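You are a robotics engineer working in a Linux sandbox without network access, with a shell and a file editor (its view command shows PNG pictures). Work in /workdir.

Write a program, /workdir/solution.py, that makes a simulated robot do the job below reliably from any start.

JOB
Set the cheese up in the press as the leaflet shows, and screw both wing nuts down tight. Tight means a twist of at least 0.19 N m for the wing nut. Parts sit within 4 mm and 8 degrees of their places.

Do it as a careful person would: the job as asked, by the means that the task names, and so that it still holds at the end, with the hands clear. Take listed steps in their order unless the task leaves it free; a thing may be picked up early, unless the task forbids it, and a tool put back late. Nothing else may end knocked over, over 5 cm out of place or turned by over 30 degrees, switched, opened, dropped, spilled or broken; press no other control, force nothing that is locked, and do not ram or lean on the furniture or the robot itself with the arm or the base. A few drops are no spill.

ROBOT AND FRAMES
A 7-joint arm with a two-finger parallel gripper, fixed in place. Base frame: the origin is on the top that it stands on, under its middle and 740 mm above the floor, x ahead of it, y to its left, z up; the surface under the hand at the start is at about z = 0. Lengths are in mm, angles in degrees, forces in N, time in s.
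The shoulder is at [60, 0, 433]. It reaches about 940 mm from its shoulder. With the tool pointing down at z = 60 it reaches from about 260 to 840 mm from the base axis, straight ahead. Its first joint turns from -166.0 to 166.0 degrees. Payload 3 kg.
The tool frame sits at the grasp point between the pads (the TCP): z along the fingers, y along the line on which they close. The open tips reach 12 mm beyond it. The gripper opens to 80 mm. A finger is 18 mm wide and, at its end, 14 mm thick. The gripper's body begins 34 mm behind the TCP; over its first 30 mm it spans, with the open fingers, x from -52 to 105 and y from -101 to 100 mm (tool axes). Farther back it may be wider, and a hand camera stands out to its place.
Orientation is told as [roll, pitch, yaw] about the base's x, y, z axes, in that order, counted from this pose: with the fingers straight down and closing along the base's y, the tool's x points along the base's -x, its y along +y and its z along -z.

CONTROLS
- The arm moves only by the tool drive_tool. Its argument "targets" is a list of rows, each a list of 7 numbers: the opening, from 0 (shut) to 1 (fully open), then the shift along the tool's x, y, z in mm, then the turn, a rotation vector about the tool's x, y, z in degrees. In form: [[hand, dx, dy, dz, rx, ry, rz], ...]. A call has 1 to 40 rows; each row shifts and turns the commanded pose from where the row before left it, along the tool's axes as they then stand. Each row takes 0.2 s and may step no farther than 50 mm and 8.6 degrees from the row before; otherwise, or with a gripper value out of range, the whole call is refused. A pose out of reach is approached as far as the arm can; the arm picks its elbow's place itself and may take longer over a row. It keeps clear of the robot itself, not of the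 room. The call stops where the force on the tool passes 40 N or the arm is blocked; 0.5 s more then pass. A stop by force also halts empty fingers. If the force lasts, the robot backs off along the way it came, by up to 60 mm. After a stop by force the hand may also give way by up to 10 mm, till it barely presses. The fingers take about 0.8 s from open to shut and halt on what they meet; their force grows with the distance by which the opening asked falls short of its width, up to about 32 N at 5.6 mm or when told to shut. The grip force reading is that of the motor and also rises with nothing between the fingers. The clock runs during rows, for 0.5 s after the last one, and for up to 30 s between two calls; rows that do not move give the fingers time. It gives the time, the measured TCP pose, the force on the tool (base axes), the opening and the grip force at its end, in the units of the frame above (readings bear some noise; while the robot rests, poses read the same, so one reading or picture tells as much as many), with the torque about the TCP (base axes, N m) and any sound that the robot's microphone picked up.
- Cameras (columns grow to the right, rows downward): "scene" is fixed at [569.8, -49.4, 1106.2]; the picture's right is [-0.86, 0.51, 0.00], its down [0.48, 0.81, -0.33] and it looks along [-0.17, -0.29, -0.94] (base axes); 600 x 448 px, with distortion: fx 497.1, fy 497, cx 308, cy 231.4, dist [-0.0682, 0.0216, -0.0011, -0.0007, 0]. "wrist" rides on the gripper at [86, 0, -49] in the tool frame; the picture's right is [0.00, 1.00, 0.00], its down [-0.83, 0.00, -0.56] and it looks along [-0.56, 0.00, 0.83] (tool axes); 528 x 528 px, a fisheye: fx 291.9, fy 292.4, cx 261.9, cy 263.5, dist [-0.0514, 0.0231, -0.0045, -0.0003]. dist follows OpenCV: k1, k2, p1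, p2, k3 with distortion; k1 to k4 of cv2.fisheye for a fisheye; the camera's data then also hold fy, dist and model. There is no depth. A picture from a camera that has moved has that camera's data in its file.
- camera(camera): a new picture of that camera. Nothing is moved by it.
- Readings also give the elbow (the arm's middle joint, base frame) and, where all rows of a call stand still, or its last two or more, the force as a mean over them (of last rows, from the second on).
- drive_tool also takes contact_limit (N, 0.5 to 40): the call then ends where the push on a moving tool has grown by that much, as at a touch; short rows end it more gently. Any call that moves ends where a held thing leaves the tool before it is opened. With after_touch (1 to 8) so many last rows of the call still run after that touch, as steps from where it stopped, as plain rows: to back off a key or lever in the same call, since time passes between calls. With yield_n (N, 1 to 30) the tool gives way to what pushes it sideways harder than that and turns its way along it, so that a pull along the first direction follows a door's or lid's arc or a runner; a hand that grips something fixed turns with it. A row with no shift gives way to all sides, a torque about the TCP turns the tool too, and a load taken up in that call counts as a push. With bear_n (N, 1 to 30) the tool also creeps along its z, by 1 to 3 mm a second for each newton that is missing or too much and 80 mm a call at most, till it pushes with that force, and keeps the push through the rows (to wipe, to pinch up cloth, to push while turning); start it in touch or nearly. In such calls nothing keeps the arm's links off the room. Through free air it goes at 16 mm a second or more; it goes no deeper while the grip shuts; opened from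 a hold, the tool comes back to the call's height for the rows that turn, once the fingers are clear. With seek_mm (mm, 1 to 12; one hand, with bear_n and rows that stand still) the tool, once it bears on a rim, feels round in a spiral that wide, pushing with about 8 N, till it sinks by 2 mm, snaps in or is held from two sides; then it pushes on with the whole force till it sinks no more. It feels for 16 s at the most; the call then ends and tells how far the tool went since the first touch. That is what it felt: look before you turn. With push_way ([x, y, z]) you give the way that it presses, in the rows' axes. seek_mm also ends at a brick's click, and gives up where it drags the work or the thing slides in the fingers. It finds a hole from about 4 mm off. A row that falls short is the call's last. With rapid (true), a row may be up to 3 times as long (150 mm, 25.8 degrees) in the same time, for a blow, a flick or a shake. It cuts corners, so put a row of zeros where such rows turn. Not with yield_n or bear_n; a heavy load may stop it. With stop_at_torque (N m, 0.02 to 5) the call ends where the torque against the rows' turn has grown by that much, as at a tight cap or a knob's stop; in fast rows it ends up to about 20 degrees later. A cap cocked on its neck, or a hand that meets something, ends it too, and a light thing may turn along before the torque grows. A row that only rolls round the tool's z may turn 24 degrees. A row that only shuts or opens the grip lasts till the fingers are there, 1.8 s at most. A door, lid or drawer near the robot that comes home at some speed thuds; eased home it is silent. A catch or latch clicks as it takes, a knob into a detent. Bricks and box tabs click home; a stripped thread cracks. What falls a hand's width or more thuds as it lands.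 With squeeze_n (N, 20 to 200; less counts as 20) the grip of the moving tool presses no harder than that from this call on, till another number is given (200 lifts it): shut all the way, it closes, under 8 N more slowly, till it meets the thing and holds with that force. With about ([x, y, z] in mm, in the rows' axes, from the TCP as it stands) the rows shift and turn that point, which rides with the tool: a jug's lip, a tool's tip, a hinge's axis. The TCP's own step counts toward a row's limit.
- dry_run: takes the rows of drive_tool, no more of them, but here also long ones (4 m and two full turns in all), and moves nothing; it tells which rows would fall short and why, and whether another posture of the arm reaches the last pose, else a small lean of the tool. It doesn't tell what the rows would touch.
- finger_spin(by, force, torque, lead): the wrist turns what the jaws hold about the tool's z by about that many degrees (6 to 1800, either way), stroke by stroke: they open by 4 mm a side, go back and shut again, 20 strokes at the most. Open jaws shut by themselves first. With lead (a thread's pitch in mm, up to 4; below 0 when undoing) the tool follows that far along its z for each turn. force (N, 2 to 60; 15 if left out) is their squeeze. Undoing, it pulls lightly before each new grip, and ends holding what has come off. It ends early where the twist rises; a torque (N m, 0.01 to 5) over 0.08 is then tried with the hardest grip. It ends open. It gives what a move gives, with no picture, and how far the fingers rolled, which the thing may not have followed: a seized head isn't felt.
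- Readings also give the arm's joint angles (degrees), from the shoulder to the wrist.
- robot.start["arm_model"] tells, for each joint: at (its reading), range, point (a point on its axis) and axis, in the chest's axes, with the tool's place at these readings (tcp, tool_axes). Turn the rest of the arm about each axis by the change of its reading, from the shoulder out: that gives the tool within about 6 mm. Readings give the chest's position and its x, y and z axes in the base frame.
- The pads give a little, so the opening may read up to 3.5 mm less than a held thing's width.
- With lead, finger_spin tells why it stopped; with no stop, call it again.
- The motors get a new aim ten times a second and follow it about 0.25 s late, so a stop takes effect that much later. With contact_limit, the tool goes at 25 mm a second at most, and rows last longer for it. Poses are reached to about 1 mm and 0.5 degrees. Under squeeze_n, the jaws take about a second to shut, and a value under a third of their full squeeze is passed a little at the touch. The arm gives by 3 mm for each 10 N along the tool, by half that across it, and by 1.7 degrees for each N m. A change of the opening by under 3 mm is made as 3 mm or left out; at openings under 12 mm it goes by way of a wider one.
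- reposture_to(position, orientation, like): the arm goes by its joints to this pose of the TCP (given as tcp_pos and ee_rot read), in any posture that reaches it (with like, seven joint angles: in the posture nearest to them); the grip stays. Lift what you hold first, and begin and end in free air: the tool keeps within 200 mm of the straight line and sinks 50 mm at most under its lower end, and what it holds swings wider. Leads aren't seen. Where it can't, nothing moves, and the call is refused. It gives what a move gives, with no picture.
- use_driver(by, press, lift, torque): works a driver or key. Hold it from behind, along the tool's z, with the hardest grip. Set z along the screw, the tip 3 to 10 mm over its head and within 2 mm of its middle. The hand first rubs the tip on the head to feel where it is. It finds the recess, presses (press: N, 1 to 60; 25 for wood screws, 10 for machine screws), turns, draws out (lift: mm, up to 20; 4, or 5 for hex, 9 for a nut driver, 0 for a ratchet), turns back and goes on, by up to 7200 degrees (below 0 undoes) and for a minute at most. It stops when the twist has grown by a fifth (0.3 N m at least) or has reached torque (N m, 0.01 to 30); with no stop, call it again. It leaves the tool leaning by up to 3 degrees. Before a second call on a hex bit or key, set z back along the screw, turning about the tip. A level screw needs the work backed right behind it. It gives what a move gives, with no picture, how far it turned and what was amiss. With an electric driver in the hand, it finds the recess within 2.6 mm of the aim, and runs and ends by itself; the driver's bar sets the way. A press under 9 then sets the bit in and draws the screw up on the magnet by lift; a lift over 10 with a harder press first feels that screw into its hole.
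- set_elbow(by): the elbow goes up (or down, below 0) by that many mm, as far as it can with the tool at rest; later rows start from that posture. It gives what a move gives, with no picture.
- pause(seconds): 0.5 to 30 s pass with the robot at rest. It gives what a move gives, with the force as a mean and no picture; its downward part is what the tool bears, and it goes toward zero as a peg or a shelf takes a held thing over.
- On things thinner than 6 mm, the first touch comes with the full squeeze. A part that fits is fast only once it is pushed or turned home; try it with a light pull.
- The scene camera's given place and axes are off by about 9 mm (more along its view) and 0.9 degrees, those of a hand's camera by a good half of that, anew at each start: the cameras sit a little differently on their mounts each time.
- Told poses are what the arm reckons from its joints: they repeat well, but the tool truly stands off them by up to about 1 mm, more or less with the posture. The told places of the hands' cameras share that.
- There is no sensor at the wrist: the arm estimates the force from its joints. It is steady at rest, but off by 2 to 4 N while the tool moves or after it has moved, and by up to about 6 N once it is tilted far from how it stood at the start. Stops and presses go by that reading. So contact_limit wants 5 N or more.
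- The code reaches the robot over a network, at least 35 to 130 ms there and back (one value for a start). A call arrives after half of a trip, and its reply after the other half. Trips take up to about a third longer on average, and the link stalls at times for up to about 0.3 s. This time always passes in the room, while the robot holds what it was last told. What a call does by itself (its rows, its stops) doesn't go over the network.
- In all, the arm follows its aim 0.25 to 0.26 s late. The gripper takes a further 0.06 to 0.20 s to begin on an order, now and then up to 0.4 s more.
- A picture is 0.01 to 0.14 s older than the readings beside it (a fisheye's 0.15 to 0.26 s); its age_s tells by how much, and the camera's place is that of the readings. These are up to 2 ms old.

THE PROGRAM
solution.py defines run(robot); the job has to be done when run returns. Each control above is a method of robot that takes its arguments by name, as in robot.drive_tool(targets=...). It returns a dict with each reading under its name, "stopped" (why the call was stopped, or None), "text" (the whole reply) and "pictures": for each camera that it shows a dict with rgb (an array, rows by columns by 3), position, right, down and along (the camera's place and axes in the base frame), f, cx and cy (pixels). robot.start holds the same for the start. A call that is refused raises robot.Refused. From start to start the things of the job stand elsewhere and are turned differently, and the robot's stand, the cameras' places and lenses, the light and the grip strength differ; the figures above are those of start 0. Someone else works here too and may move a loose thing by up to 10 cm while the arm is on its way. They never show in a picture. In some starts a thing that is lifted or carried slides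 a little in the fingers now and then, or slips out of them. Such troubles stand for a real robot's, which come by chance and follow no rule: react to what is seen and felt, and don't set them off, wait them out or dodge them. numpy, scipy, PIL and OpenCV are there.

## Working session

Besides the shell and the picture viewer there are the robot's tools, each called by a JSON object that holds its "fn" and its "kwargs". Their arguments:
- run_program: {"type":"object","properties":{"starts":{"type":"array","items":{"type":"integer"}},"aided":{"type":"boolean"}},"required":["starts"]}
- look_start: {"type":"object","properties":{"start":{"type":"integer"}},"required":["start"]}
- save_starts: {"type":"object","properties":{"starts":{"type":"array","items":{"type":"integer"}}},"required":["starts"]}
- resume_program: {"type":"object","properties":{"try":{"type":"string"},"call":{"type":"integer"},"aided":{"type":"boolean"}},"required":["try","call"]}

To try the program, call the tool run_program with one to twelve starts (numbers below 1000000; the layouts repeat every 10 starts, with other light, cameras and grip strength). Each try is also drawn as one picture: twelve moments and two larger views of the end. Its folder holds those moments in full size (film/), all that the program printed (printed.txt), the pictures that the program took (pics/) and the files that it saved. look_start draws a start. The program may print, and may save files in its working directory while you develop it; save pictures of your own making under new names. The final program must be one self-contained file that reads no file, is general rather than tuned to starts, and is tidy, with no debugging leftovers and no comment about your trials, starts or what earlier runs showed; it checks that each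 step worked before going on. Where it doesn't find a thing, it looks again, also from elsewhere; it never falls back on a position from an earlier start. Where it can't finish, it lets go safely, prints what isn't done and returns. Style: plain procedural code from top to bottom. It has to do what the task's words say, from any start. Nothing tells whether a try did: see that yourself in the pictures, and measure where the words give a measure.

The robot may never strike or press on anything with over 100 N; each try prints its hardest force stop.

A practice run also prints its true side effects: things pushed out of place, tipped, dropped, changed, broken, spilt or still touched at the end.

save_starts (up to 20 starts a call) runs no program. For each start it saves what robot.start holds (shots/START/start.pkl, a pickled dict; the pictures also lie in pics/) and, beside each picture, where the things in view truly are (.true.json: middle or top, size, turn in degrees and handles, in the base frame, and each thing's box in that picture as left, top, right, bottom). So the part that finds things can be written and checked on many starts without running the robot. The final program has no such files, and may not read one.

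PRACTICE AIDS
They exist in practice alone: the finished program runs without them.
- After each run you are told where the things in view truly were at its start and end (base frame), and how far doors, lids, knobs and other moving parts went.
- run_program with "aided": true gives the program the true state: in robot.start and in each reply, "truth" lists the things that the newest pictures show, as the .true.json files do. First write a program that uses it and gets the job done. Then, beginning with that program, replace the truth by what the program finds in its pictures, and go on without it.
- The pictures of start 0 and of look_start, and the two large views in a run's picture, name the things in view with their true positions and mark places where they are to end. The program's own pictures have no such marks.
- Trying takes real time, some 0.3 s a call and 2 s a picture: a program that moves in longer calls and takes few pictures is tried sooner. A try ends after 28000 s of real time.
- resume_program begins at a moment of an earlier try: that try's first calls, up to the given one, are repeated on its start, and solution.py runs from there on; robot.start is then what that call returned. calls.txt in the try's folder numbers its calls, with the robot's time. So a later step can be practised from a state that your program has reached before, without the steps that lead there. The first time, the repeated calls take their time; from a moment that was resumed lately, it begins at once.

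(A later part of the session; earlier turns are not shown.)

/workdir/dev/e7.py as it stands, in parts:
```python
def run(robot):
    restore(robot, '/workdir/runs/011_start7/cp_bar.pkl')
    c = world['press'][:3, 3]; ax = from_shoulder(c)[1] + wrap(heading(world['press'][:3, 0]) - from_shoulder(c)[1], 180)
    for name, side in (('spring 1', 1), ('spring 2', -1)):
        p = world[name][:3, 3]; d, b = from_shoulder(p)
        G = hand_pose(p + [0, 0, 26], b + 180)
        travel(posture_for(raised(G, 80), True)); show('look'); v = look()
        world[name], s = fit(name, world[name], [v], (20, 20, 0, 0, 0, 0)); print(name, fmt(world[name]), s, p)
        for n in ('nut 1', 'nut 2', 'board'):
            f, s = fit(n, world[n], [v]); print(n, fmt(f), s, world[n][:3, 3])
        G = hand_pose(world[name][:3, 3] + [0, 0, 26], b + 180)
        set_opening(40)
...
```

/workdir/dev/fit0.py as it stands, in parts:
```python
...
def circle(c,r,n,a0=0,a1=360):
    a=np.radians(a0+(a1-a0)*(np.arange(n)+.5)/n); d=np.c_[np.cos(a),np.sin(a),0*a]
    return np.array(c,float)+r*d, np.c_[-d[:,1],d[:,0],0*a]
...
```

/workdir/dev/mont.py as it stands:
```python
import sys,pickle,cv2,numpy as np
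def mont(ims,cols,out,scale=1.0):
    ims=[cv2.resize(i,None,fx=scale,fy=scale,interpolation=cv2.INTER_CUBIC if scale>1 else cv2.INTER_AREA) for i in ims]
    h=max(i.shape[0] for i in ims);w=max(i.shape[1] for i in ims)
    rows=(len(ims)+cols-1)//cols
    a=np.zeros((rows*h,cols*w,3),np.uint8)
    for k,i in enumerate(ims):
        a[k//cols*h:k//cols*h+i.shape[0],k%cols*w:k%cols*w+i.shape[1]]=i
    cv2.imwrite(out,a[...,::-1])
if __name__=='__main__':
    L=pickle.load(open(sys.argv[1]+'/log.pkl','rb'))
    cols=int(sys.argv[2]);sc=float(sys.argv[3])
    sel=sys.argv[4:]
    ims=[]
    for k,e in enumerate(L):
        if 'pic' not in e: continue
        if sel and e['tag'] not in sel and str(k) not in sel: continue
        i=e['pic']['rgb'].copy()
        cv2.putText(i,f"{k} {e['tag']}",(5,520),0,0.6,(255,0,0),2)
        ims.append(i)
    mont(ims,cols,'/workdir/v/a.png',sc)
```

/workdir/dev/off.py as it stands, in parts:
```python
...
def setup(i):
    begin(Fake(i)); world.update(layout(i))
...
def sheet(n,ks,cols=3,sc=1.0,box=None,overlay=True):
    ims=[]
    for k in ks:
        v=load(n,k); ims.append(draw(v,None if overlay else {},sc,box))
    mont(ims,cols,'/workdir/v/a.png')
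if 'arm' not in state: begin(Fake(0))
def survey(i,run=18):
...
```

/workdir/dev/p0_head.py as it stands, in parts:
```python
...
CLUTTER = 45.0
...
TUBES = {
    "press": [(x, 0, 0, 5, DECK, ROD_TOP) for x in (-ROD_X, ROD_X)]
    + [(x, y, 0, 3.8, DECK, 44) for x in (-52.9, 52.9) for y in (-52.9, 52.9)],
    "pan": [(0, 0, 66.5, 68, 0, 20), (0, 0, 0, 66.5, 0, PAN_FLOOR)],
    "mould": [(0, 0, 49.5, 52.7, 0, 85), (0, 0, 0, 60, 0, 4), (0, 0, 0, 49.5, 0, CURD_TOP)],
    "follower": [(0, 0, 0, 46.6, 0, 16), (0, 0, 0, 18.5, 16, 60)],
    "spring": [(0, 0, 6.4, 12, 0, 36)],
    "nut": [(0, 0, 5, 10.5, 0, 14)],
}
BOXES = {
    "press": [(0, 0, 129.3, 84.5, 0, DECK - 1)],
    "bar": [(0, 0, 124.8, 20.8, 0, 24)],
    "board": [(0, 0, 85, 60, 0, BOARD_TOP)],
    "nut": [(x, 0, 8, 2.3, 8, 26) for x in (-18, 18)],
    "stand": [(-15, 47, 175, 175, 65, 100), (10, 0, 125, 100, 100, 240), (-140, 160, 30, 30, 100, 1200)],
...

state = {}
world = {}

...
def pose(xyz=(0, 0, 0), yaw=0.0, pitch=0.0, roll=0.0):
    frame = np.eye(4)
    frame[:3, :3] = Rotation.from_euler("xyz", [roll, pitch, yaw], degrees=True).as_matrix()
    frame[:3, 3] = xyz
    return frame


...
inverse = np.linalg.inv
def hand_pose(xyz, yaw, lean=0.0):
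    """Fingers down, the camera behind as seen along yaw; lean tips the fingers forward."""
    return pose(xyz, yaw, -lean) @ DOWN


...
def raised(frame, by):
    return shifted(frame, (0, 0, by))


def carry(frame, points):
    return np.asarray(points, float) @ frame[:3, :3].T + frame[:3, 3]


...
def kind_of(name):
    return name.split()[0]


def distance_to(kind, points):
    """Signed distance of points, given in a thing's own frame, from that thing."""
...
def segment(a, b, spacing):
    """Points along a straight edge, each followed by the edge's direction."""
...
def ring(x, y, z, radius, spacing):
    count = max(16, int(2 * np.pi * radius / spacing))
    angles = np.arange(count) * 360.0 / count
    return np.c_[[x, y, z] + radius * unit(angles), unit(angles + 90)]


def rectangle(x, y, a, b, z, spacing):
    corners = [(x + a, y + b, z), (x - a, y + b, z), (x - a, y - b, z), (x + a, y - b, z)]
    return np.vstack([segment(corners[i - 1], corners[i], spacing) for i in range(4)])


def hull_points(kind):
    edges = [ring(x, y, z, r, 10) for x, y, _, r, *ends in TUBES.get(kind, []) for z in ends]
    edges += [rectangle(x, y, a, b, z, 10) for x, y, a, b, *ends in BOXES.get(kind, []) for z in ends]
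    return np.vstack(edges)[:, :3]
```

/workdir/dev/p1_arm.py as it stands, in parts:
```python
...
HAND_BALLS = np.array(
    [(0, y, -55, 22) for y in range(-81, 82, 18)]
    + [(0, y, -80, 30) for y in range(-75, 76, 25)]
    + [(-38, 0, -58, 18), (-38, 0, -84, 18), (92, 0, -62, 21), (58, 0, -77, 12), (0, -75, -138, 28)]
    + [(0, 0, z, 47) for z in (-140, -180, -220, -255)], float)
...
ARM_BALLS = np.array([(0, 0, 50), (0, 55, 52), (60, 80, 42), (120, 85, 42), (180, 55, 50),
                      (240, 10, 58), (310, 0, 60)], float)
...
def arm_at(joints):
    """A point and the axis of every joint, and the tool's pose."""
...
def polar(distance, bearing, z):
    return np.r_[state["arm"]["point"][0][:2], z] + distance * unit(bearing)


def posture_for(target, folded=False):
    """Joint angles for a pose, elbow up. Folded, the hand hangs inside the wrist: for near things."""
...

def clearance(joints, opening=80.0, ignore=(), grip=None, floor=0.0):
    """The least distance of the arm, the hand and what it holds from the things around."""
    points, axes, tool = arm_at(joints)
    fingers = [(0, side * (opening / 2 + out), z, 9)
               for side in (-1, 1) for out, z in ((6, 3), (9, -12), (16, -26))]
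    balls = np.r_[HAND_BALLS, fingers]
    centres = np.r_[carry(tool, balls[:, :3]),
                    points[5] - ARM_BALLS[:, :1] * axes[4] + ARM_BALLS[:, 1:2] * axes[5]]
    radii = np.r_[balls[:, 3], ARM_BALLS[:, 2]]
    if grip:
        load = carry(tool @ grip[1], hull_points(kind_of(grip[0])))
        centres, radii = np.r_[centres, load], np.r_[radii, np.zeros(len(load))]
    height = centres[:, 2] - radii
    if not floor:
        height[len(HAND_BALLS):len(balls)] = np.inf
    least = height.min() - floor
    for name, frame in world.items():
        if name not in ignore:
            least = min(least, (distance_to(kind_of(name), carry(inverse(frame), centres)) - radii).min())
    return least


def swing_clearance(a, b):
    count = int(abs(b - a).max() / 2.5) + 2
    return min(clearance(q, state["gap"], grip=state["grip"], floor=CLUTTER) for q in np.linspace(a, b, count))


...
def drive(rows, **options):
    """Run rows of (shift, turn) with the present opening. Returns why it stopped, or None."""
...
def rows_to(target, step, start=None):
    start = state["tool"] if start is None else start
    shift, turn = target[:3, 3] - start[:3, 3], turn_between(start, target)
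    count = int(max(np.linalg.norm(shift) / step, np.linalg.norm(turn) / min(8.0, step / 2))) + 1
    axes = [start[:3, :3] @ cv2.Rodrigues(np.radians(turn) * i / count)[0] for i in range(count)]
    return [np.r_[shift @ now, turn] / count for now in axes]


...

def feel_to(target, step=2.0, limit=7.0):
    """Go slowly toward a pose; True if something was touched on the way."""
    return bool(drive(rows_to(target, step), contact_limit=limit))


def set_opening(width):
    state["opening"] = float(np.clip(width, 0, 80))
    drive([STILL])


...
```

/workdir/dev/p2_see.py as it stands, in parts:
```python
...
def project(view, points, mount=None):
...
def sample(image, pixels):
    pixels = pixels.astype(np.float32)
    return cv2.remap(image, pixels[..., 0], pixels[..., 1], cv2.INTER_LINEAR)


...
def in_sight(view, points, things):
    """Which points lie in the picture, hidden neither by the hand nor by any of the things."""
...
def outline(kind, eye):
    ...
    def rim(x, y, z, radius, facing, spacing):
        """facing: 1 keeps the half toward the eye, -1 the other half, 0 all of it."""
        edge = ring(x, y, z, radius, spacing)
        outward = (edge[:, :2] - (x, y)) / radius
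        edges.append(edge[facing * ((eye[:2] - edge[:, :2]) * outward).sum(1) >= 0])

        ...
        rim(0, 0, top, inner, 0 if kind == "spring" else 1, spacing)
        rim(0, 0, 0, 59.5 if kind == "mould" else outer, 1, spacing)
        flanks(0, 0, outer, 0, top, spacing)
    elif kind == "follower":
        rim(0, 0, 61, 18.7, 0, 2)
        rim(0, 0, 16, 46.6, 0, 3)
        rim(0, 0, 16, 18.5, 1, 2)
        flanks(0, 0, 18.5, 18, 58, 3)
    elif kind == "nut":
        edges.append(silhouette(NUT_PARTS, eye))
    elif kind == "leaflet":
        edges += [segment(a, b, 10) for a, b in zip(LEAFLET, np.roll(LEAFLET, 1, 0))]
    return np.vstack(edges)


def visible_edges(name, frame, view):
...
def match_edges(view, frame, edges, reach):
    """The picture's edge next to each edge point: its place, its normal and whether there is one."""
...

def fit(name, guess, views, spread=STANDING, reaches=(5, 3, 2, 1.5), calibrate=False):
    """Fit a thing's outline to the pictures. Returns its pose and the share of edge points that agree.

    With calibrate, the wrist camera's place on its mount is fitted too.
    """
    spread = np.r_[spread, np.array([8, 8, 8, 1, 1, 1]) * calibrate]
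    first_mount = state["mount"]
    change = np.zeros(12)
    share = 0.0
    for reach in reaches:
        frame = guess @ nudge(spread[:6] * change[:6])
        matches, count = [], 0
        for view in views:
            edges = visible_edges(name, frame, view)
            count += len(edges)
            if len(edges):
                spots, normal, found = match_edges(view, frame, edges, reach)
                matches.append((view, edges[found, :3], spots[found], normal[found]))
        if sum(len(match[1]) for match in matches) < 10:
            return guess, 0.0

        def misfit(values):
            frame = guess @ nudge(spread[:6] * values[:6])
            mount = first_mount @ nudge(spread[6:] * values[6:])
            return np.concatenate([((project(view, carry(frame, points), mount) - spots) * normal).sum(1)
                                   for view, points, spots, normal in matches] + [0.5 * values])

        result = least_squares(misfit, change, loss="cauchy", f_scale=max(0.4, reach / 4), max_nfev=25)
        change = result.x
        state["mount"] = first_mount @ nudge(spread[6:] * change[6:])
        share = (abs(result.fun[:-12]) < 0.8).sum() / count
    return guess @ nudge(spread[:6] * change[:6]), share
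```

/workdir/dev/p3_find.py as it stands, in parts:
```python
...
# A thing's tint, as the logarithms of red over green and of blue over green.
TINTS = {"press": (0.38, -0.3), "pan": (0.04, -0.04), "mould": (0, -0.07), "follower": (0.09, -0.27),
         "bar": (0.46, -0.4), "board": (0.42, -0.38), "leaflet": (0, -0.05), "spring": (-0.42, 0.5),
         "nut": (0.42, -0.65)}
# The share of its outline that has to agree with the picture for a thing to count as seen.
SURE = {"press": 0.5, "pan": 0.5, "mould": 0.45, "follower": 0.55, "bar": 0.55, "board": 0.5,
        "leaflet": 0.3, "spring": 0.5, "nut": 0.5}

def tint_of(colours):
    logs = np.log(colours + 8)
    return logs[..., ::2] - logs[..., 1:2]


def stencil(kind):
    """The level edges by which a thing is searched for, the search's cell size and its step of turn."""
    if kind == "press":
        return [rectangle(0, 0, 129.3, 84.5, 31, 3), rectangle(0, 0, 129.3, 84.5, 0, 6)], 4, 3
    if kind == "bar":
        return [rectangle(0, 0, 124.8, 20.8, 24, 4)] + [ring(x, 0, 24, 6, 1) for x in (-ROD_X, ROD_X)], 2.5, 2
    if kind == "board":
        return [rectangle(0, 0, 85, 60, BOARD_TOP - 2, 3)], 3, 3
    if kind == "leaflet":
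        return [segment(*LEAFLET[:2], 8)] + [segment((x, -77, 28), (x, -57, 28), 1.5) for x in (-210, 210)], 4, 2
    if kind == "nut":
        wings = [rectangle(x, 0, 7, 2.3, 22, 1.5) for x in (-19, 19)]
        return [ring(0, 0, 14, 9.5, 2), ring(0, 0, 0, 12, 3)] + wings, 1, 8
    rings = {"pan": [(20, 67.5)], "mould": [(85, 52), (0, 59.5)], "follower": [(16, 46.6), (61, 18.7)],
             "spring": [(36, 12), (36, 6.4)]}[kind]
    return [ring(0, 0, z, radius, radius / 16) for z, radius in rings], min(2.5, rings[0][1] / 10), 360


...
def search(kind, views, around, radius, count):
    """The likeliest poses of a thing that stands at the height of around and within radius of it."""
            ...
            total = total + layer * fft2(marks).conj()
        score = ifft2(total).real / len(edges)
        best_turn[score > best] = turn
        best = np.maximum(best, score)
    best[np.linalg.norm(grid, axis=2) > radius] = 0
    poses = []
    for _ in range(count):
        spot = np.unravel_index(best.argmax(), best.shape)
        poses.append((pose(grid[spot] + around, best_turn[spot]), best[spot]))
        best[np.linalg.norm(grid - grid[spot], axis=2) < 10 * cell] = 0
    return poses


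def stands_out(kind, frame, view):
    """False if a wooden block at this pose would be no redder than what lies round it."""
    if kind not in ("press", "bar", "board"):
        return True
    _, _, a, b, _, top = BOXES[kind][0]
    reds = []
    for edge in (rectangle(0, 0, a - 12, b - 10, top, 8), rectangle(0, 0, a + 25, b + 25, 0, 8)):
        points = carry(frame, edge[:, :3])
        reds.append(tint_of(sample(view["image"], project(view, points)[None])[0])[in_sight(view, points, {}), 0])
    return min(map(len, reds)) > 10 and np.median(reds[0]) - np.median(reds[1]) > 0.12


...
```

```bash
cd /workdir/dev; cat > t6.py <<'E'
from off import *
setup(2); W=dict(world); world.clear(); world['stand']=pose()
print(state['arm']['range'])
for b in (-90,-45,0,30):
  for z in (20,110):
    for folded in (False,True):
        for yaw in (0,90,180):
            row=[]
            for d in range(160,460,20):
                q=posture_for(hand_pose(polar(d,b,z),b+yaw),folded)
                row.append('  . ' if q is None else '%4.0f'%min(99,clearance(q,60)))
            if b in(-45,) or z==20: print('%4d z%3d %s y%3d'%(b,z,'F' if folded else 'N',yaw),''.join(row))
for z in (16,48,76,150,200):
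    print(z,[ (lean,max(d for d in range(600,1000,5) if posture_for(hand_pose(polar(d,0,z),0,lean)) is not None)) for lean in (0,10,20,31,40)])
t=time.time(); q=posture_for(hand_pose(polar(500,0,100),0)); print(time.time()-t); world.update(W); t=time.time(); clearance(q); print(time.time()-t)
E
python3 t6.py; grep -h "stroke\|turn:\|down1\|pull" /workdir/runs/01[345]_start7/printed.txt | cut -c1-170 | awk 'NR<9 || /down1|turn:/' 
```

```text
[[-164.  164.]
 [ -99.   99.]
 [-164.  164.]
 [   6.  174.]
 [-164.  164.]
 [ -33.  179.]
 [-209.  119.]]
 -90 z 20 N y  0   .   .   .   .   .   19  39  53  53  53  53  53  53  53  53
 -90 z 20 N y 90   .   .   .   .   .   20  40  53  53  53  53  53  53  53  53
 -90 z 20 N y180   .   .   .   .   .   20  40  53  53  53  53  53  53  53  53
 -90 z 20 F y  0  -38 -38 -38 -21  -1  19  39  53  53  53  53  53  53  53  53
 -90 z 20 F y 90   .   .   .   .   .   .   .   .   .   .   53  53  53  53  53
 -90 z 20 F y180  -24  -4  16  36  53  53  53  53  53  53  53  53  53  53  53
 -45 z 20 N y  0   .   .   .   .   .   -2  12  30  49  53  53  53  53  53  53
 -45 z 20 N y 90   .   .   .   .   .    1  18  37  53  53  53  53  53  53  53
 -45 z 20 N y180   .   .   .   .   .    1  20  40  53  53  53  53  53  53  53
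 -45 z 20 F y  0  -38 -38 -38 -30 -16  -2  12  30  49  53  53  53  53  53  53
 -45 z 20 F y 90   .   .   .   .   .   .   .   .   .   .   .   53  53  53  53
 -45 z 20 F y180  -31 -18  -3  11  27  46  53  53  53  53  53  53  53  53  53
 -45 z110 N y  0   .   .   .   .    9  27  46  65  79  93  99  99  99  99  99
 -45 z110 N y 90   .   .   .   .   15  34  53  67  81  97  99  99  99  99  99
 -45 z110 N y180   .   .   .   .   27  35  54  68  84  99  99  99  99  99  99
 -45 z110 F y  0  -48 -34 -20  -5   9  27  46  65  79  93  99  99  99  99  99
 -45 z110 F y 90   .   .   .   .   .   .   .   .   .   97  99  99  99  99  99
 -45 z110 F y180   -7   7  24  43  62  75  89  99  99  99  99  99  99  99  99
   0 z 20 N y  0   .   .   .   .   .   45  53  53  53  53  53  53  53  53  53
   0 z 20 N y 90   .   .   .   .   .   45  53  53  53  53  53  53  53  53  53
   0 z 20 N y180   .   .   .   .   .   45  53  53  53  53  53  53  53  53  53
   0 z 20 F y  0  -38 -33 -13   7  27  47  53  53  53  53  53  53  53  53  53
   0 z 20 F y 90   .   .   .   .   .   .   .   .   .   .   .   53  53  53  53
   0 z 20 F y180    4  24  44  53  53  53  53  53  53  53  53  53  53  53  53
  30 z 20 N y  0   .   .   .   .   .    5  25  45  53  53  53  53  53  53  53
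  30 z 20 N y 90   .   .   .   .   .    5  25  45  53  53  53  53  53  53  53
  30 z 20 N y180   .   .   .   .   .    5  25  45  53  53  53  53  53  53  53
  30 z 20 F y  0  -38 -38 -27 -10   7  24  42  53  53  53  53  53  53  53  53
  30 z 20 F y 90   .   .   .   .   .   .   .   .   .   .   .   53  53  53  53
  30 z 20 F y180  -29 -12   6  23  40  53  53  53  53  53  53  53  53  53  53
16 [(0, 770), (10, 800), (20, 825), (31, 840), (40, 840)]
48 [(0, 780), (10, 810), (20, 835), (31, 850), (40, 855)]
76 [(0, 785), (10, 820), (20, 840), (31, 860), (40, 870)]
150 [(0, 800), (10, 830), (20, 860), (31, 880), (40, 890)]
200 [(0, 805), (10, 835), (20, 865), (31, 890), (40, 905)]
0.0007662773132324219
0.0007882118225097656
down1: t=398.7 p=[642.1, -74.4, 234.0] rot=[0.0, 0.0, -178.0] F=[1.1, -0.6, 0.4] T=[-0.16, -0.01, -0.17] gap=20.4 gf=40.2 q=[-8.1, 22.6, 0.8, 119.5, -0.5, 37.9, -189.0] s
turn: t=401.9 p=[641.4, -75.3, 234.0] rot=[-0.1, 0.0, 91.8] F=[-2.6, -1.7, 4.7] T=[-0.01, 0.13, 0.18] gap=20.4 gf=40.1 q=[4.9, 23.0, -12.4, 119.6, 7.9, 38.0, -104.6] 
turn: t=403.9 p=[640.3, -74.3, 233.6] rot=[0.0, 0.0, 2.0] F=[-6.1, -0.7, 5.5] T=[0.12, 0.1, 0.07] gap=20.4 gf=39.8 q=[18.5, 25.0, -26.1, 119.4, 17.1, 39.2, -20.8] 
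turn: t=405.8 p=[641.2, -73.5, 233.2] rot=[0.0, 0.1, -87.9] F=[-3.6, 0.5, 5.3] T=[-0.1, -0.03, -0.09] gap=20.4 gf=39.3 q=[32.1, 29.4, -40.2, 118.4, 28.4, 42.0, 61.8] 
pull: t=409.2 p=[641.2, -73.6, 233.2] rot=[0.0, 0.1, -88.0] F=[1.0, -0.4, 1.6] T=[-0.08, 0.02, -0.1] gap=20.4 gf=39.8 q=[32.0, 29.4, -40.1, 118.4, 28.4, 41.9, 61.8] stopp
stroke t=421 gap 20.4 [641.2 -74.3 233. ] [-1.   0.   1.1] -> [641.2 -74.4 232.4] [ 2.3 -0.1  0.3] turned 180 Tz 0.09 -> -0.07 [ 31.5 -39.5  62.1] 
stroke t=433 gap 20.4 [641.9 -74.8 232.9] [-0.3 -2.2  3.8] -> [641.7 -74.1 232.3] [0.9 1.2 4.4] turned 180 Tz -0.11 -> -0.02 [ 31.1 -39.2  62.1] 
stroke t=446 gap 20.4 [641.8 -74.6 231.3] [ 1.6  0.  -0.6] -> [641.6 -74.1 230.7] [1.9 3.8 0.6] turned 181 Tz -0.02 -> 0.01 [ 30.5 -38.5  62.7] 
down1: t=526.7 p=[441.3, -82.1, 234.7] rot=[-0.1, 0.0, 151.8] F=[2.0, -2.3, 0.3] T=[0.02, 0.12, 0.24] gap=20.4 gf=39.9 q=[-8.2, -3.5, -4.1, 158.2, -0.3, 25.3, -163.8] sto
turn: t=530.7 p=[441.4, -81.6, 233.7] rot=[-0.2, -0.1, -88.0] F=[-3.5, 2.0, 6.1] T=[0.12, 0.06, -0.08] gap=20.4 gf=40.3 q=[-17.4, -3.3, 5.5, 158.0, 0.4, 25.4, 75.7] 
```

```bash
cd /workdir/dev; cat > t7.py <<'E'
from off import *
ims=[]
for i in range(10):
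    V,T=survey(10+i); setup(i); world.update(T)
    im=np.full((400,480,3),255,np.uint8)
    def px(p): return np.c_[(p[:,0]+250)*0.6,(260-p[:,1])*0.6].astype(np.int32)
    for n,f in world.items():
        k=kind_of(n)
        for x,y,a,b,z0,z1 in BOXES.get(k,[]): cv2.polylines(im,[px(carry(f,[(x+a,y+b,0),(x-a,y+b,0),(x-a,y-b,0),(x+a,y-b,0)]))],True,(0,0,0))
        for x,y,_,r,z0,z1 in TUBES.get(k,[]): cv2.polylines(im,[px(carry(f,ring(x,y,0,r,3)[:,:3]))],True,(0,0,200))
    for o in V[9]['truth']+V[8]['truth']:
        if 'farm' in o['name']: cv2.polylines(im,[px(ring(*o['centre'],51,3)[:,:3])],True,(200,150,0))
    cv2.putText(im,str(i),(5,20),0,.7,(255,0,0),2); ims.append(im)
    print(i,'%.0f'%distance_to('stand',carry(raised(world['bar'],65),hull_points('bar'))).min(),end='; ')
mont(ims,4,'/workdir/v/a.png')
E
python3 t7.py
```

```text
0 65; 1 26; 2 -9; 3 -11; 4 60; 5 40; 6 -10; 7 29; 8 -11; 9 -3; 
```

View /workdir/v/a.png

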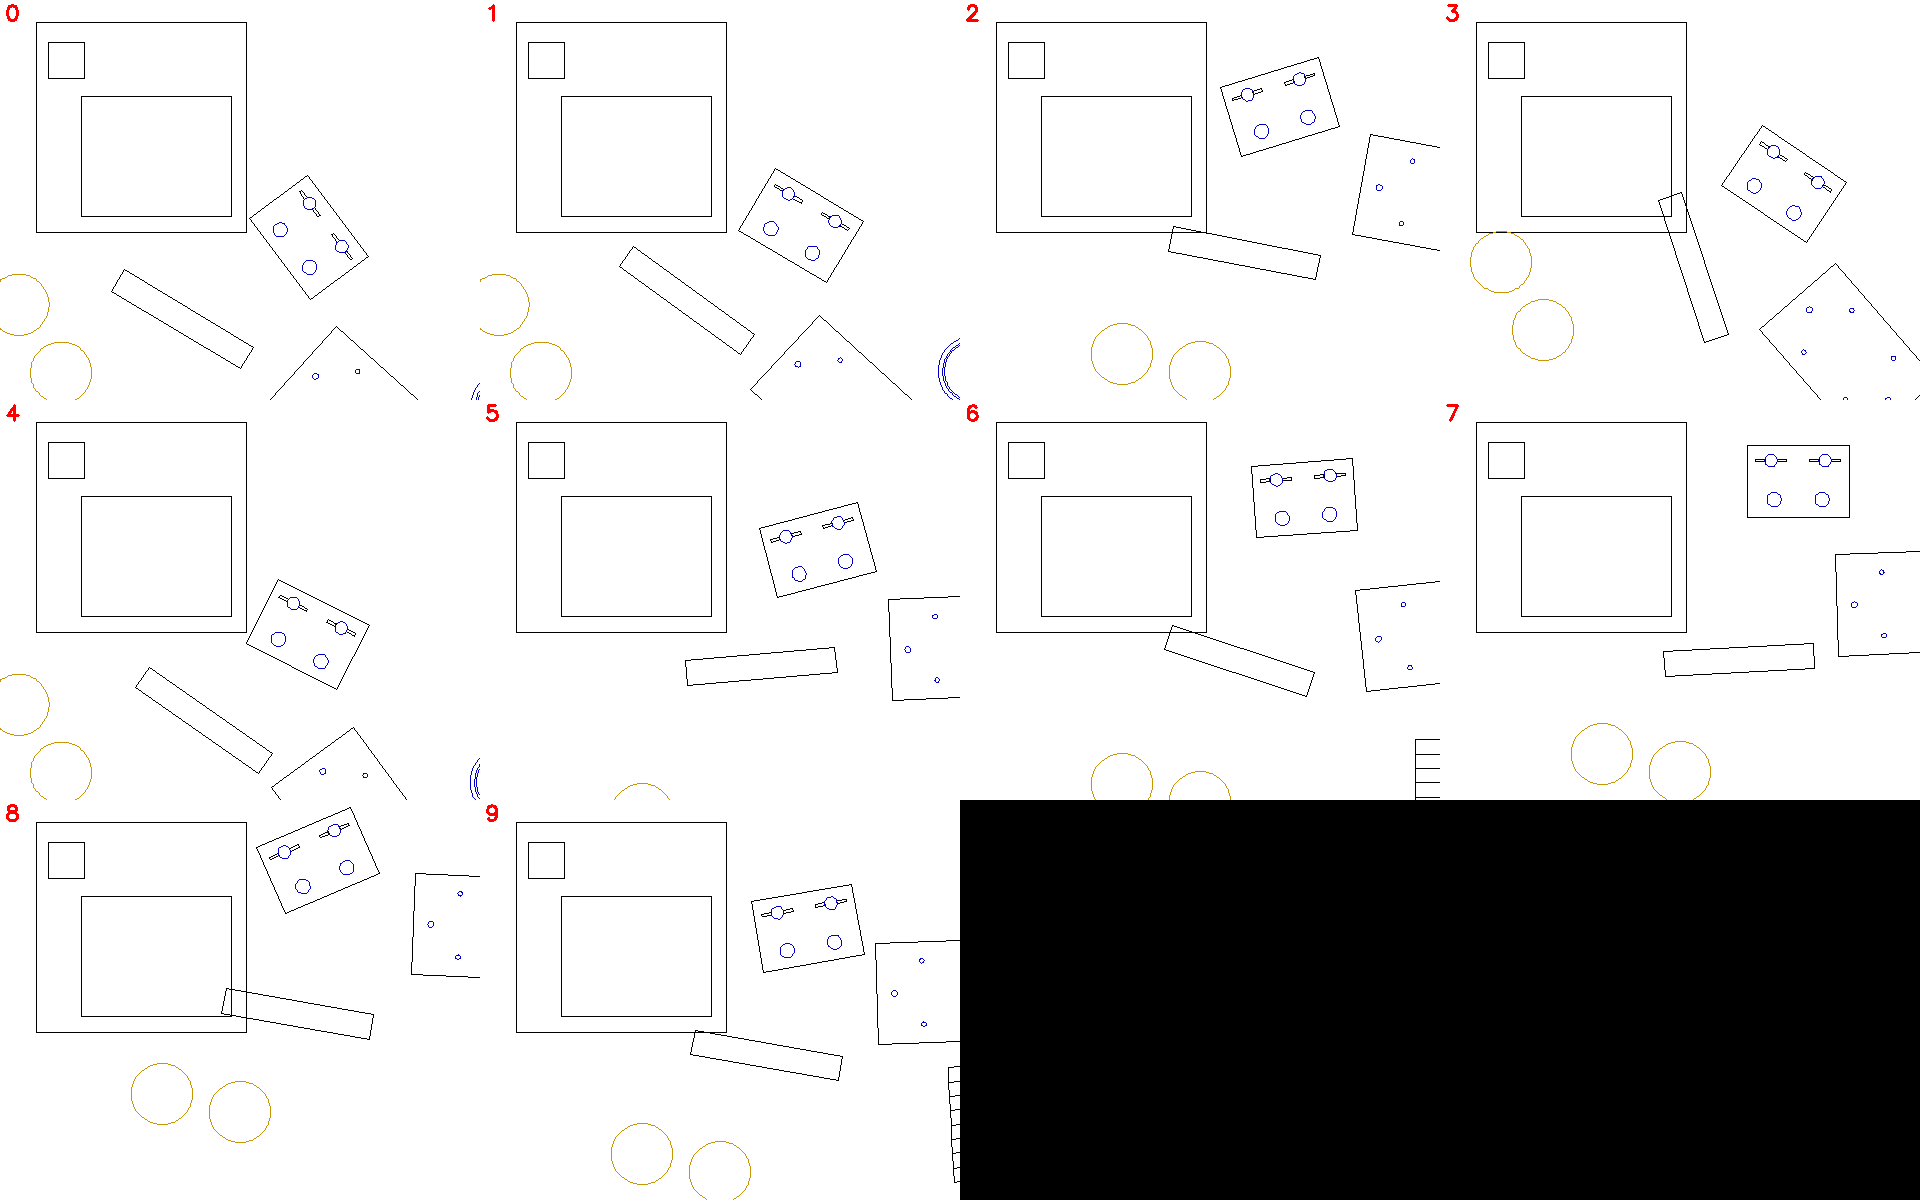

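```bash
cd /workdir/dev; python3 - <<'E'
s=open('p0_head.py').read()
s=s.replace('''    "nut": [(0, 0, 5, 10.5, 0, 14)],
}''','''    "nut": [(0, 0, 5, 10.5, 0, 14)],
    "cheese": [(0, 0, 0, 51, 0, 44)],
}''')
s=s.replace('''
state = {}''','''ROUND = ("pan", "mould", "follower", "spring", "cheese")

state = {}''')
open('p0_head.py','w').write(s)

s=open('p1_arm.py').read()
a=s.index('def clearance('); b=s.index('def swing_clearance')
s=s[:a]+'''def room_at(points, ignore=()):
    """How far each point is from the nearest known thing."""
    return np.min([distance_to(kind_of(name), carry(inverse(frame), points))
                   for name, frame in world.items() if name not in ignore], axis=0)


def room_for(joints, opening, ignore=(), grip=None, floor=-5.0):
    """The distances of the arm's parts, and of what it holds, from the things around and from a floor."""
    points, axes, tool = arm_at(joints)
    fingers = [(0, side * (opening / 2 + out), z, 9)
               for side in (-1, 1) for out, z in ((6, 3), (9, -12), (16, -26))]
    balls = np.r_[HAND_BALLS, fingers]
    centres = np.r_[carry(tool, balls[:, :3]),
                    points[5] - ARM_BALLS[:, :1] * axes[4] + ARM_BALLS[:, 1:2] * axes[5]]
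    radii = np.r_[balls[:, 3], ARM_BALLS[:, 2]]
    if grip:
        load = carry(tool @ grip[1], hull_points(kind_of(grip[0])))
        centres, radii = np.r_[centres, load], np.r_[radii, np.zeros(len(load))]
    return np.minimum(room_at(centres, ignore), centres[:, 2] - floor) - radii


'''+s[b:]
s=s.replace('''    return min(clearance(q, state["gap"], grip=state["grip"], floor=CLUTTER) for q in np.linspace(a, b, count))''',
'''    return min(room_for(q, state["gap"], grip=state["grip"], floor=CLUTTER).min() for q in np.linspace(a, b, count))''')
a=s.index('def feel_to('); b=s.index('def set_opening')
s=s[:a]+'''def feel_to(target, step=2.0):
    """Go slowly toward a pose; True if something was touched on the way. An early touch is felt twice."""
    touch = np.full(3, np.inf)
    for _ in range(4):
        if not drive(rows_to(target, step), contact_limit=7.0):
            return False
        here = state["tool"][:3, 3]
        if np.linalg.norm(here - target[:3, 3]) < 8 or np.linalg.norm(here - touch) < 2.5:
            break
        touch = here
    return True


'''+s[b:]
open('p1_arm.py','w').write(s)

s=open('p2_see.py').read()
s=s.replace('''    elif kind == "nut":
        edges.append(silhouette''','''    elif kind == "cheese":
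        rim(0, 0, 41, 50, -1, 4)
        rim(0, 0, 3, 50, 1, 4)
    elif kind == "nut":
        edges.append(silhouette''')
s=s.replace('''reaches=(5, 3, 2, 1.5), calibrate=False):''','''reaches=(5, 3, 2, 1.5), calibrate=False, near=None):''')
s=s.replace('''    With calibrate, the wrist camera's place on its mount is fitted too.
    """
    spread = np.r_[spread, np.array([8, 8, 8, 1, 1, 1]) * calibrate]
''','''    With calibrate, the wrist camera's place on its mount is fitted too. With near, only the edges
    close to that point of the thing count.
    """
    spread = np.r_[spread, np.array([8, 8, 8, 1, 1, 1]) * calibrate]
    spread[5] *= kind_of(name) not in ROUND
''')
s=s.replace('''            count += len(edges)
''','''            if near is not None:
                edges = edges[np.linalg.norm(edges[:, :3] - near, axis=1) < 45]
            count += len(edges)
''')
s=s.replace("(abs(result.fun[:-12]) < 0.8).sum() / count","(abs(result.fun[:-12]) < 0.8).sum() / max(count, 50 if near is None else 15)")
open('p2_see.py','w').write(s)

s=open('p3_find.py').read()
s=s.replace('''"nut": (0.42, -0.65)}''','''"nut": (0.42, -0.65), "cheese": (0.1, -0.65)}
TABLE_TINT = np.array([0.14, -0.22])''')
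s=s.replace('''"nut": 0.5}''','''"nut": 0.5, "cheese": 0.5}''').replace('"press": 0.5,','"press": 0.42,')
s=s.replace('''"spring": [(36, 12), (36, 6.4)]}''','''"spring": [(36, 12), (36, 6.4)], "cheese": [(41, 50), (3, 50)]}''')
s=s.replace("poses.append((pose(grid[spot] + around, best_turn[spot]), best[spot]))","poses.append((pose(grid[spot] + around, best_turn[spot]), best[spot]))")
a=s.index('def stands_out')
s=s[:a]+'''def tint_at(views, frame, edges):
    points = carry(frame, edges[:, :3])
    tints = np.vstack([tint_of(sample(view["image"], project(view, points)[None])[0])[in_sight(view, points, {})]
                       for view in views])
    return np.median(tints, axis=0) if len(tints) > 10 else np.full(2, np.nan)


def stands_out(kind, frame, views):
    """Whether a straight-edged thing at this pose differs in tint from the table round it as it should."""
    if kind == "leaflet":
        inside, outside = segment((-200, -88, 11), (200, 0, 132), 8), segment((-200, -115, 0), (200, -115, 0), 8)
    elif kind in ("press", "bar", "board"):
        _, _, a, b, _, top = BOXES[kind][0]
        inside, outside = rectangle(0, 0, a - 8, b - 8, top, 8), rectangle(0, 0, a + 25, b + 25, 0, 8)
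    else:
        return True
    inside, outside = tint_at(views, frame, inside), tint_at(views, frame, outside)
    contrast = TINTS[kind] - TABLE_TINT
    return (inside - outside) @ contrast > 0.5 * contrast @ contrast and abs(outside - TABLE_TINT).max() < 0.2


def is_free(name, frame):
    """Whether a thing at this pose would be clear of all the other things."""
    body = carry(frame, hull_points(kind_of(name)) * 0.8 + (0, 0, 3))
    return room_at(body, ignore=[name] + riders_of(name)).min() > -1


def riders_of(name):
    """The things that stand on the press or on the peg board."""
    if name not in ("press", "board") or name not in world:
        return []
    return [other for other, frame in world.items() if other != name and frame[2, 3] > 5
            and distance_to(name, carry(inverse(world[name]), np.r_[frame[:2, 3], 5])) < 0]


def find(name, views, around, radius):
    """Search the pictures for an upright thing at the height of around. Returns its pose, or None."""
    kind, found = kind_of(name), []
    for guess, score in search(kind, views, np.asarray(around, float), radius, 5):
        if score > 0.1 and is_free(name, guess) and stands_out(kind, guess, views):
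            frame, share = fit(name, guess, views, reaches=(5, 3, 2, 1.5))
            if share > SURE[kind]:
                found.append((score * share, frame))
    return max(found, key=lambda entry: entry[0])[1] if found else None
'''
open('p3_find.py','w').write(s)
E
cat > t3.py <<'E'
from off import *
_fit=fit
def fit(*a,**k):
    r=_fit(*a,**k); S.append(r); return r
for i in range(10,20):
    V,T=survey(i); P=world['press']; world.clear(); world.update(stand=pose(),press=P)
    ch=[pose(o['centre']) for v in V for o in v['truth'] if 'farm' in o['name']]
    out=[]; t=time.time()
    def rep(n,f):
        if f is None: out.append(n+' NONE'); return
        world[n]=f; k=kind_of(n)
        c=ch if k=='cheese' else [g for m,g in T.items() if kind_of(m)==k]
        out.append('%s %.1f/%.2f(%d)'%(n[:3],min(np.linalg.norm(f[:2,3]-g[:2,3]) for g in c),[s for g,s in S if g is f][0],sum(s>SURE[k] for g,s in S)))
    for n in ('mould','follower','pan','bar','board','leaflet','cheese 1','cheese 2'):
        S=[]; rep(n,find(n,V[:4],P[:3,3],750 if 'chee' in n else 600))
    out.append('\n      hover')
    for k,n in ((4,'pan'),(5,'mould'),(6,'follower'),(8,'bar'),(7,'board')):
        S=[]; rep(n,find(n,[V[k]],world[n][:3,3],130))
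    for n in ('spring 1','spring 2','nut 1','nut 2'):
        S=[]; rep(n,find(n,[V[7]],world['board'][:3,3]+(0,0,10),90))
    print(i,'%.0fs'%(time.time()-t),*out,sep='  ')
E
python3 t3.py
```

```text
Traceback (most recent call last):
  File "/workdir/dev/t3.py", line 15, in <module>
    S=[]; rep(n,find(n,V[:4],P[:3,3],750 if 'chee' in n else 600))
          ~~~^^^^^^^^^^^^^^^^^^^^^^^^^^^^^^^^^^^^^^^^^^^^^^^^^^^^^
  File "/workdir/dev/t3.py", line 13, in rep
    out.append('%s %.1f/%.2f(%d)'%(n[:3],min(np.linalg.norm(f[:2,3]-g[:2,3]) for g in c),[s for g,s in S if g is f][0],sum(s>SURE[k] for g,s in S)))
                                                                                         ~~~~~~~~~~~~~~~~~~~~~~~~~~^^^
IndexError: list index out of range
```

```bash
cd /workdir/dev; sed -i 's/^for i in range(10,20):/import off; off.fit=fit\nfor i in range(10,20):/' t3.py; python3 t3.py
```

```text
10  19s  mou 3.7/0.62(1)  fol 1.0/0.90(1)  pan 2.2/0.71(1)  bar 0.5/0.85(2)  boa 0.7/0.79(1)  lea 2.9/0.63(4)  cheese 1 NONE  cheese 2 NONE  
      hover  pan 2.3/0.55(1)  mou 1.4/0.70(1)  fol 0.4/0.95(1)  bar 1.2/0.66(1)  boa 0.8/0.68(1)  spr 0.9/0.90(2)  spr 0.8/0.99(1)  nut 0.5/0.93(2)  nut 0.9/0.78(1)
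11  19s  mou 1.9/0.64(1)  fol 0.6/0.93(1)  pan 1.4/0.76(1)  bar 0.4/0.86(2)  boa 2.3/0.81(2)  lea 3.0/0.62(3)  cheese 1 NONE  cheese 2 NONE  
      hover  pan 1.2/0.66(1)  mou 0.9/0.66(1)  fol 1.6/0.97(1)  bar 0.7/0.67(1)  boa 0.8/0.86(1)  spr 0.8/0.91(2)  spr 0.8/0.96(1)  nut 0.6/0.95(2)  nut 0.5/0.77(1)
12  18s  mou 3.9/0.70(1)  fol 3.3/0.97(1)  pan 3.4/0.80(1)  bar 1.6/0.95(2)  boa 1.3/0.64(1)  lea 10.5/0.44(2)  cheese 1 NONE  cheese 2 NONE  
      hover  pan 1.8/0.66(1)  mou 1.5/0.79(1)  fol 2.0/0.97(1)  bar 0.8/0.66(1)  boa 1.0/0.79(1)  spr 0.6/1.00(2)  spr 1.1/0.98(1)  nut 0.6/0.95(2)  nut 1.3/0.84(1)
13  18s  mou 1.2/0.77(1)  fol 1.5/0.98(1)  pan 1.5/0.77(1)  bar 1.8/0.95(4)  boa 1.9/0.82(2)  lea 6.3/0.72(1)  cheese 1 NONE  cheese 2 NONE  
      hover  pan 0.6/0.74(1)  mou 0.2/0.78(1)  fol 1.4/0.96(1)  bar 1.2/0.82(5)  boa 1.7/0.80(1)  spr 2.6/0.99(2)  spr 1.7/0.97(1)  nut 1.4/0.93(2)  nut 0.5/0.75(1)
14  17s  mou 1.4/0.78(1)  fol 1.2/0.98(1)  pan 2.2/0.76(1)  bar 0.5/0.94(3)  boa 2.0/0.68(1)  lea 3.7/0.51(2)  cheese 1 NONE  cheese 2 NONE  
      hover  pan 1.9/0.74(1)  mou 0.8/0.84(1)  fol 0.6/0.94(1)  bar 0.7/0.86(1)  boa 0.2/0.74(1)  spr 0.5/0.83(2)  spr 0.1/0.96(1)  nut 0.5/0.92(2)  nut 0.7/0.80(1)
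15  18s  mou 1.1/0.73(1)  fol 2.3/0.97(1)  pan 1.5/0.69(1)  bar 2.8/0.78(1)  boa 3.5/0.70(2)  lea 5.8/0.79(3)  cheese 1 NONE  cheese 2 NONE  
      hover  pan 0.9/0.74(1)  mou 0.4/0.82(1)  fol 1.6/0.97(1)  bar 1.1/0.86(3)  boa 1.5/0.77(1)  spr 1.8/0.95(2)  spr 0.5/0.97(1)  nut 1.3/0.85(2)  nut 0.6/0.89(1)
16  19s  mou 2.3/0.58(1)  fol 1.2/0.95(1)  pan 1.1/0.73(1)  bar 1.9/0.93(3)  boa 1.7/0.72(2)  lea 4.3/0.63(3)  cheese 1 NONE  cheese 2 NONE  
      hover  pan 0.8/0.73(1)  mou 1.2/0.76(1)  fol 1.6/0.96(1)  bar 0.8/0.62(1)  boa 1.2/0.82(1)  spr 2.1/0.92(2)  spr 1.3/0.98(1)  nut 1.2/0.93(2)  nut 1.0/0.89(1)
17  19s  mou 1.6/0.72(1)  fol 5.4/0.97(1)  pan 2.9/0.79(1)  bar 3.3/0.79(2)  boa 3.0/0.73(2)  lea 6.2/0.59(3)  cheese 1 NONE  cheese 2 NONE  
      hover  pan 1.4/0.75(1)  mou 1.7/0.77(1)  fol 3.5/0.96(1)  bar 1.3/0.72(1)  boa 0.8/0.69(1)  spr 0.2/1.00(2)  spr 0.7/0.91(1)  nut 1.0/0.94(2)  nut 0.6/0.77(1)
18  17s  mou 1.7/0.73(1)  fol 2.3/0.98(1)  pan 2.2/0.75(1)  bar 1.5/0.93(3)  boa 1.3/0.74(2)  lea 5.7/0.68(1)  cheese 1 NONE  cheese 2 NONE  
      hover  pan 1.9/0.71(1)  mou 1.9/0.76(1)  fol 2.1/0.99(1)  bar 0.3/0.80(3)  boa 0.7/0.88(2)  spr 1.6/0.99(2)  spr 1.1/0.97(1)  nut 0.4/0.97(2)  nut 0.6/0.79(1)
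19  18s  mou 3.1/0.62(1)  fol 1.0/0.97(1)  pan 1.7/0.69(1)  bar 1.0/0.92(3)  boa 0.8/0.76(1)  lea 2.4/0.51(3)  cheese 1 NONE  cheese 2 NONE  
      hover  pan 1.0/0.70(1)  mou 0.8/0.75(1)  fol 1.2/0.98(1)  bar 1.2/0.74(1)  boa 1.1/0.77(1)  spr 0.3/0.90(2)  spr 0.4/0.97(1)  nut 0.8/0.86(3)  nut 0.6/0.79(1)
```

```bash
cd /workdir/dev; cat > t8.py <<'E'
from off import *
def crop(v,n,f,half,size=600):
    c=project(v,carry(f,[[0,0,15]]))[0]; sc=size/(2*half)
    M=np.array([[sc,0,-(c[0]-half)*sc],[0,sc,-(c[1]-half)*sc]])
    im=cv2.warpAffine(v['rgb'],M,(size,size),flags=cv2.INTER_CUBIC)
    e=visible_edges(n,f,v); px=project(v,carry(f,e[:,:3])); sp,no,ok=match_edges(v,f,e,1.5)
    good=ok&(abs(((px-sp)*no).sum(1))<0.8)
    for u,g in zip(px@M[:,:2].T+M[:,2],good): cv2.circle(im,tuple(int(a*16) for a in u),24,(0,255,0) if g else (255,0,0),-1,cv2.LINE_AA,4)
    return im
if __name__=='__main__':
  ims=[]
  for i in (10,16):
    V,T=survey(i); P=world['press']; world.clear(); world.update(stand=pose(),press=P)
    for k,n,h in ((4,'pan',90),(5,'mould',95),(8,'bar',190)):
        f,s=fit(n,T[n],[V[k]]); ims.append(crop(V[k],n,f,h))
    if i==10:
        ch=[pose([*o['centre'][:2],0]) for v in V for o in v['truth'] if 'farm' in o['name']][0]
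        ims.append(crop(V[1],'cheese',ch,60))
    else:
        ch=[pose([*o['centre'][:2],0]) for o in V[8]['truth'] if 'farm' in o['name']][0]
        ims.append(crop(V[8],'cheese',ch,90))
    print(tint_of(ims[-1][290:310,290:310].reshape(-1,3).mean(0)))
  mont(ims,4,'/workdir/v/a.png',0.8)
E
python3 t8.py
```

```text
Traceback (most recent call last):
  File "/workdir/dev/t8.py", line 18, in <module>
    ims.append(crop(V[1],'cheese',ch,60))
               ~~~~^^^^^^^^^^^^^^^^^^^^^
  File "/workdir/dev/t8.py", line 6, in crop
    e=visible_edges(n,f,v); px=project(v,carry(f,e[:,:3])); sp,no,ok=match_edges(v,f,e,1.5)
                                                                     ~~~~~~~~~~~^^^^^^^^^^^
  File "/workdir/dev/p2_see.py", line 188, in match_edges
    pixels, normal, contrast = edge_profiles(view, frame, edges, offsets)
                               ~~~~~~~~~~~~~^^^^^^^^^^^^^^^^^^^^^^^^^^^^^
  File "/workdir/dev/p2_see.py", line 180, in edge_profiles
    step = sum(sign * sample(view["image"], spots + (sign * 0.5 * normal + aside * along)[:, None])
  File "/workdir/dev/p2_see.py", line 180, in <genexpr>
    step = sum(sign * sample(view["image"], spots + (sign * 0.5 * normal + aside * along)[:, None])
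                      ~~~~~~^^^^^^^^^^^^^^^^^^^^^^^^^^^^^^^^^^^^^^^^^^^^^^^^^^^^^^^^^^^^^^^^^^^^^^^
  File "/workdir/dev/p2_see.py", line 44, in sample
    return cv2.remap(image, pixels[..., 0], pixels[..., 1], cv2.INTER_LINEAR)
           ~~~~~~~~~^^^^^^^^^^^^^^^^^^^^^^^^^^^^^^^^^^^^^^^^^^^^^^^^^^^^^^^^^
cv2.error: OpenCV(4.12.0) /io/opencv/modules/imgproc/src/imgwarp.cpp:1703: error: (-215:Assertion failed) !_map1.empty() in function 'remap'
```

View /workdir/v/a.png

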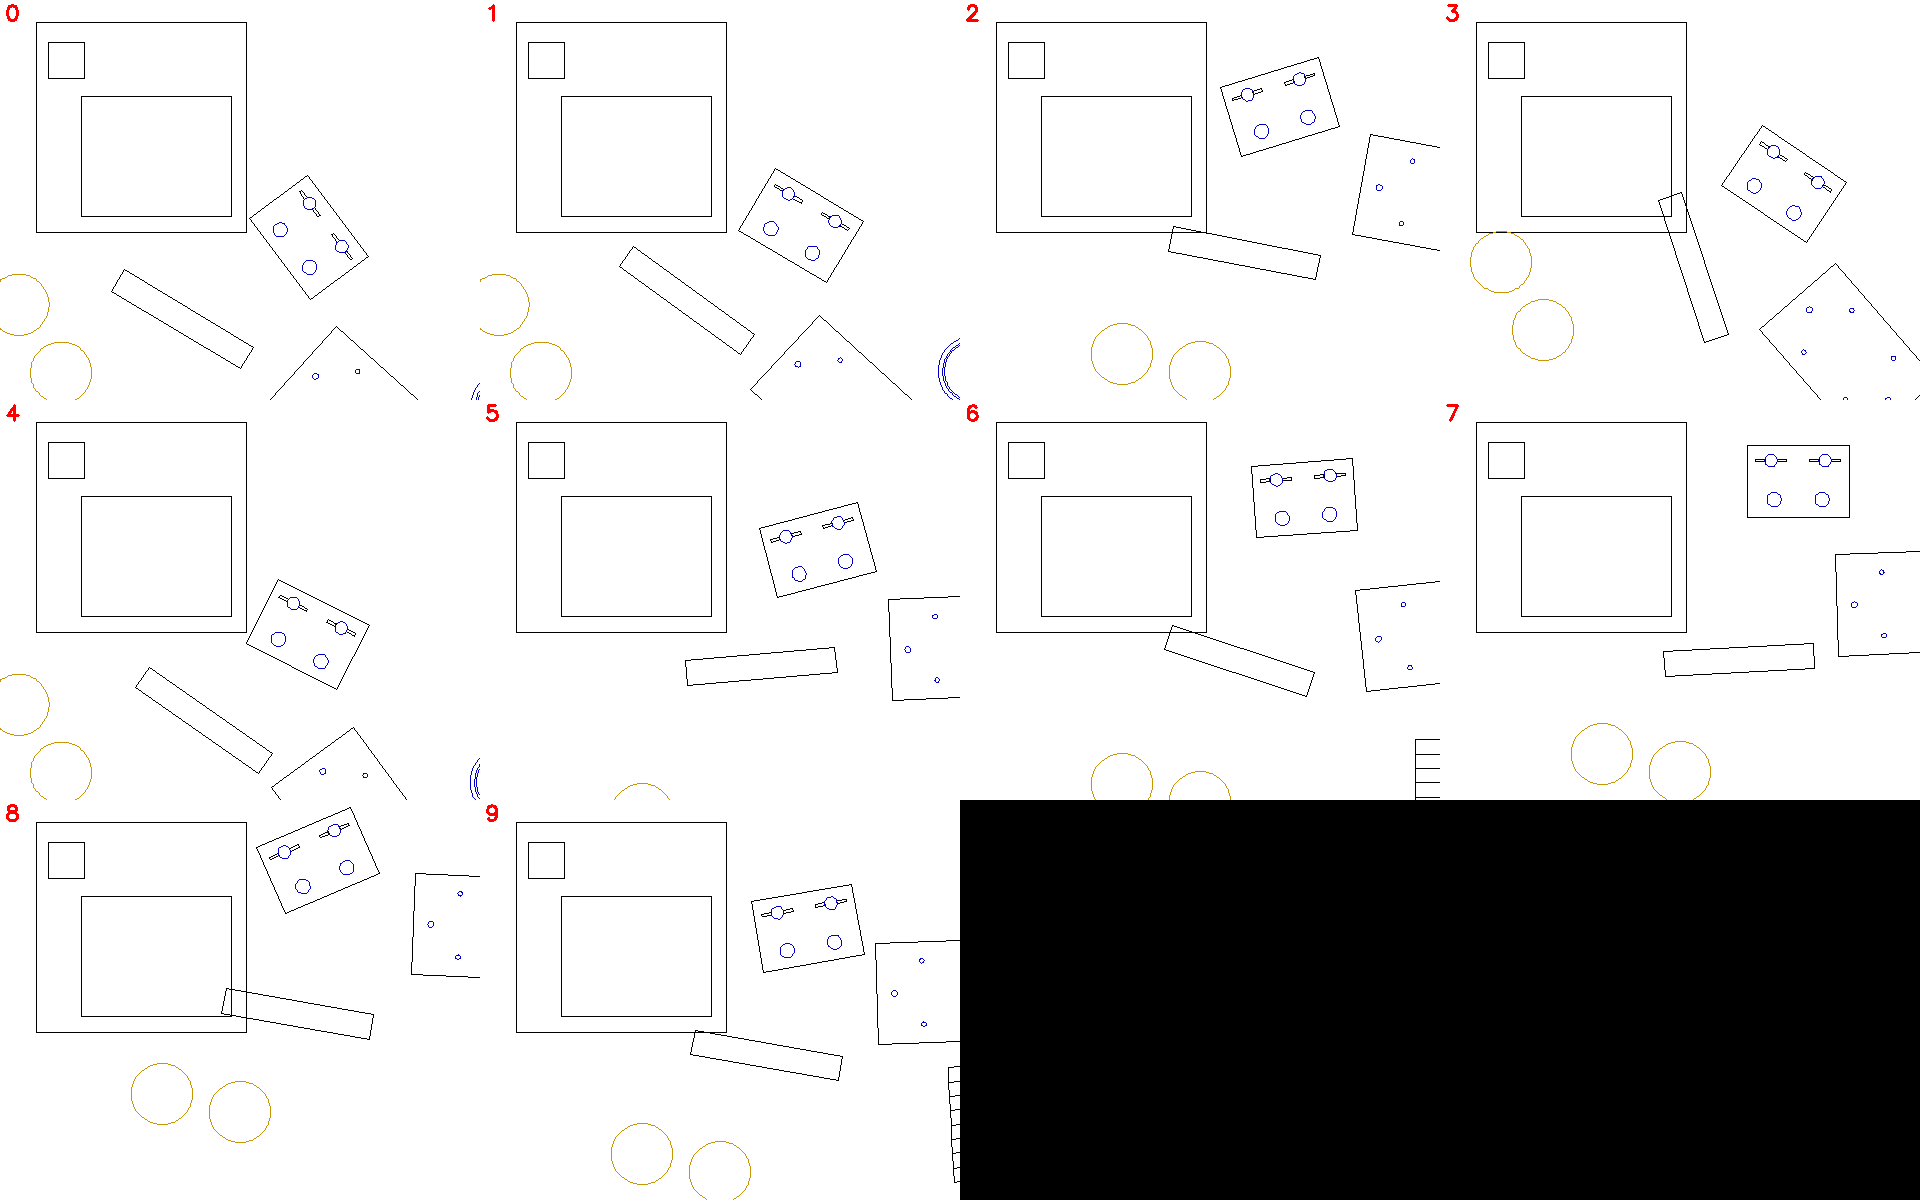

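```bash
cd /workdir/dev; sed -i 's/"cheese": \[(0, 0, 0, 51, 0, 44)\]/"cheese": [(0, 0, 0, 50, 3, 41)]/' p0_head.py; python3 t8.py
```

```text
[ 0.17 -0.58]
[0. 0.]
```

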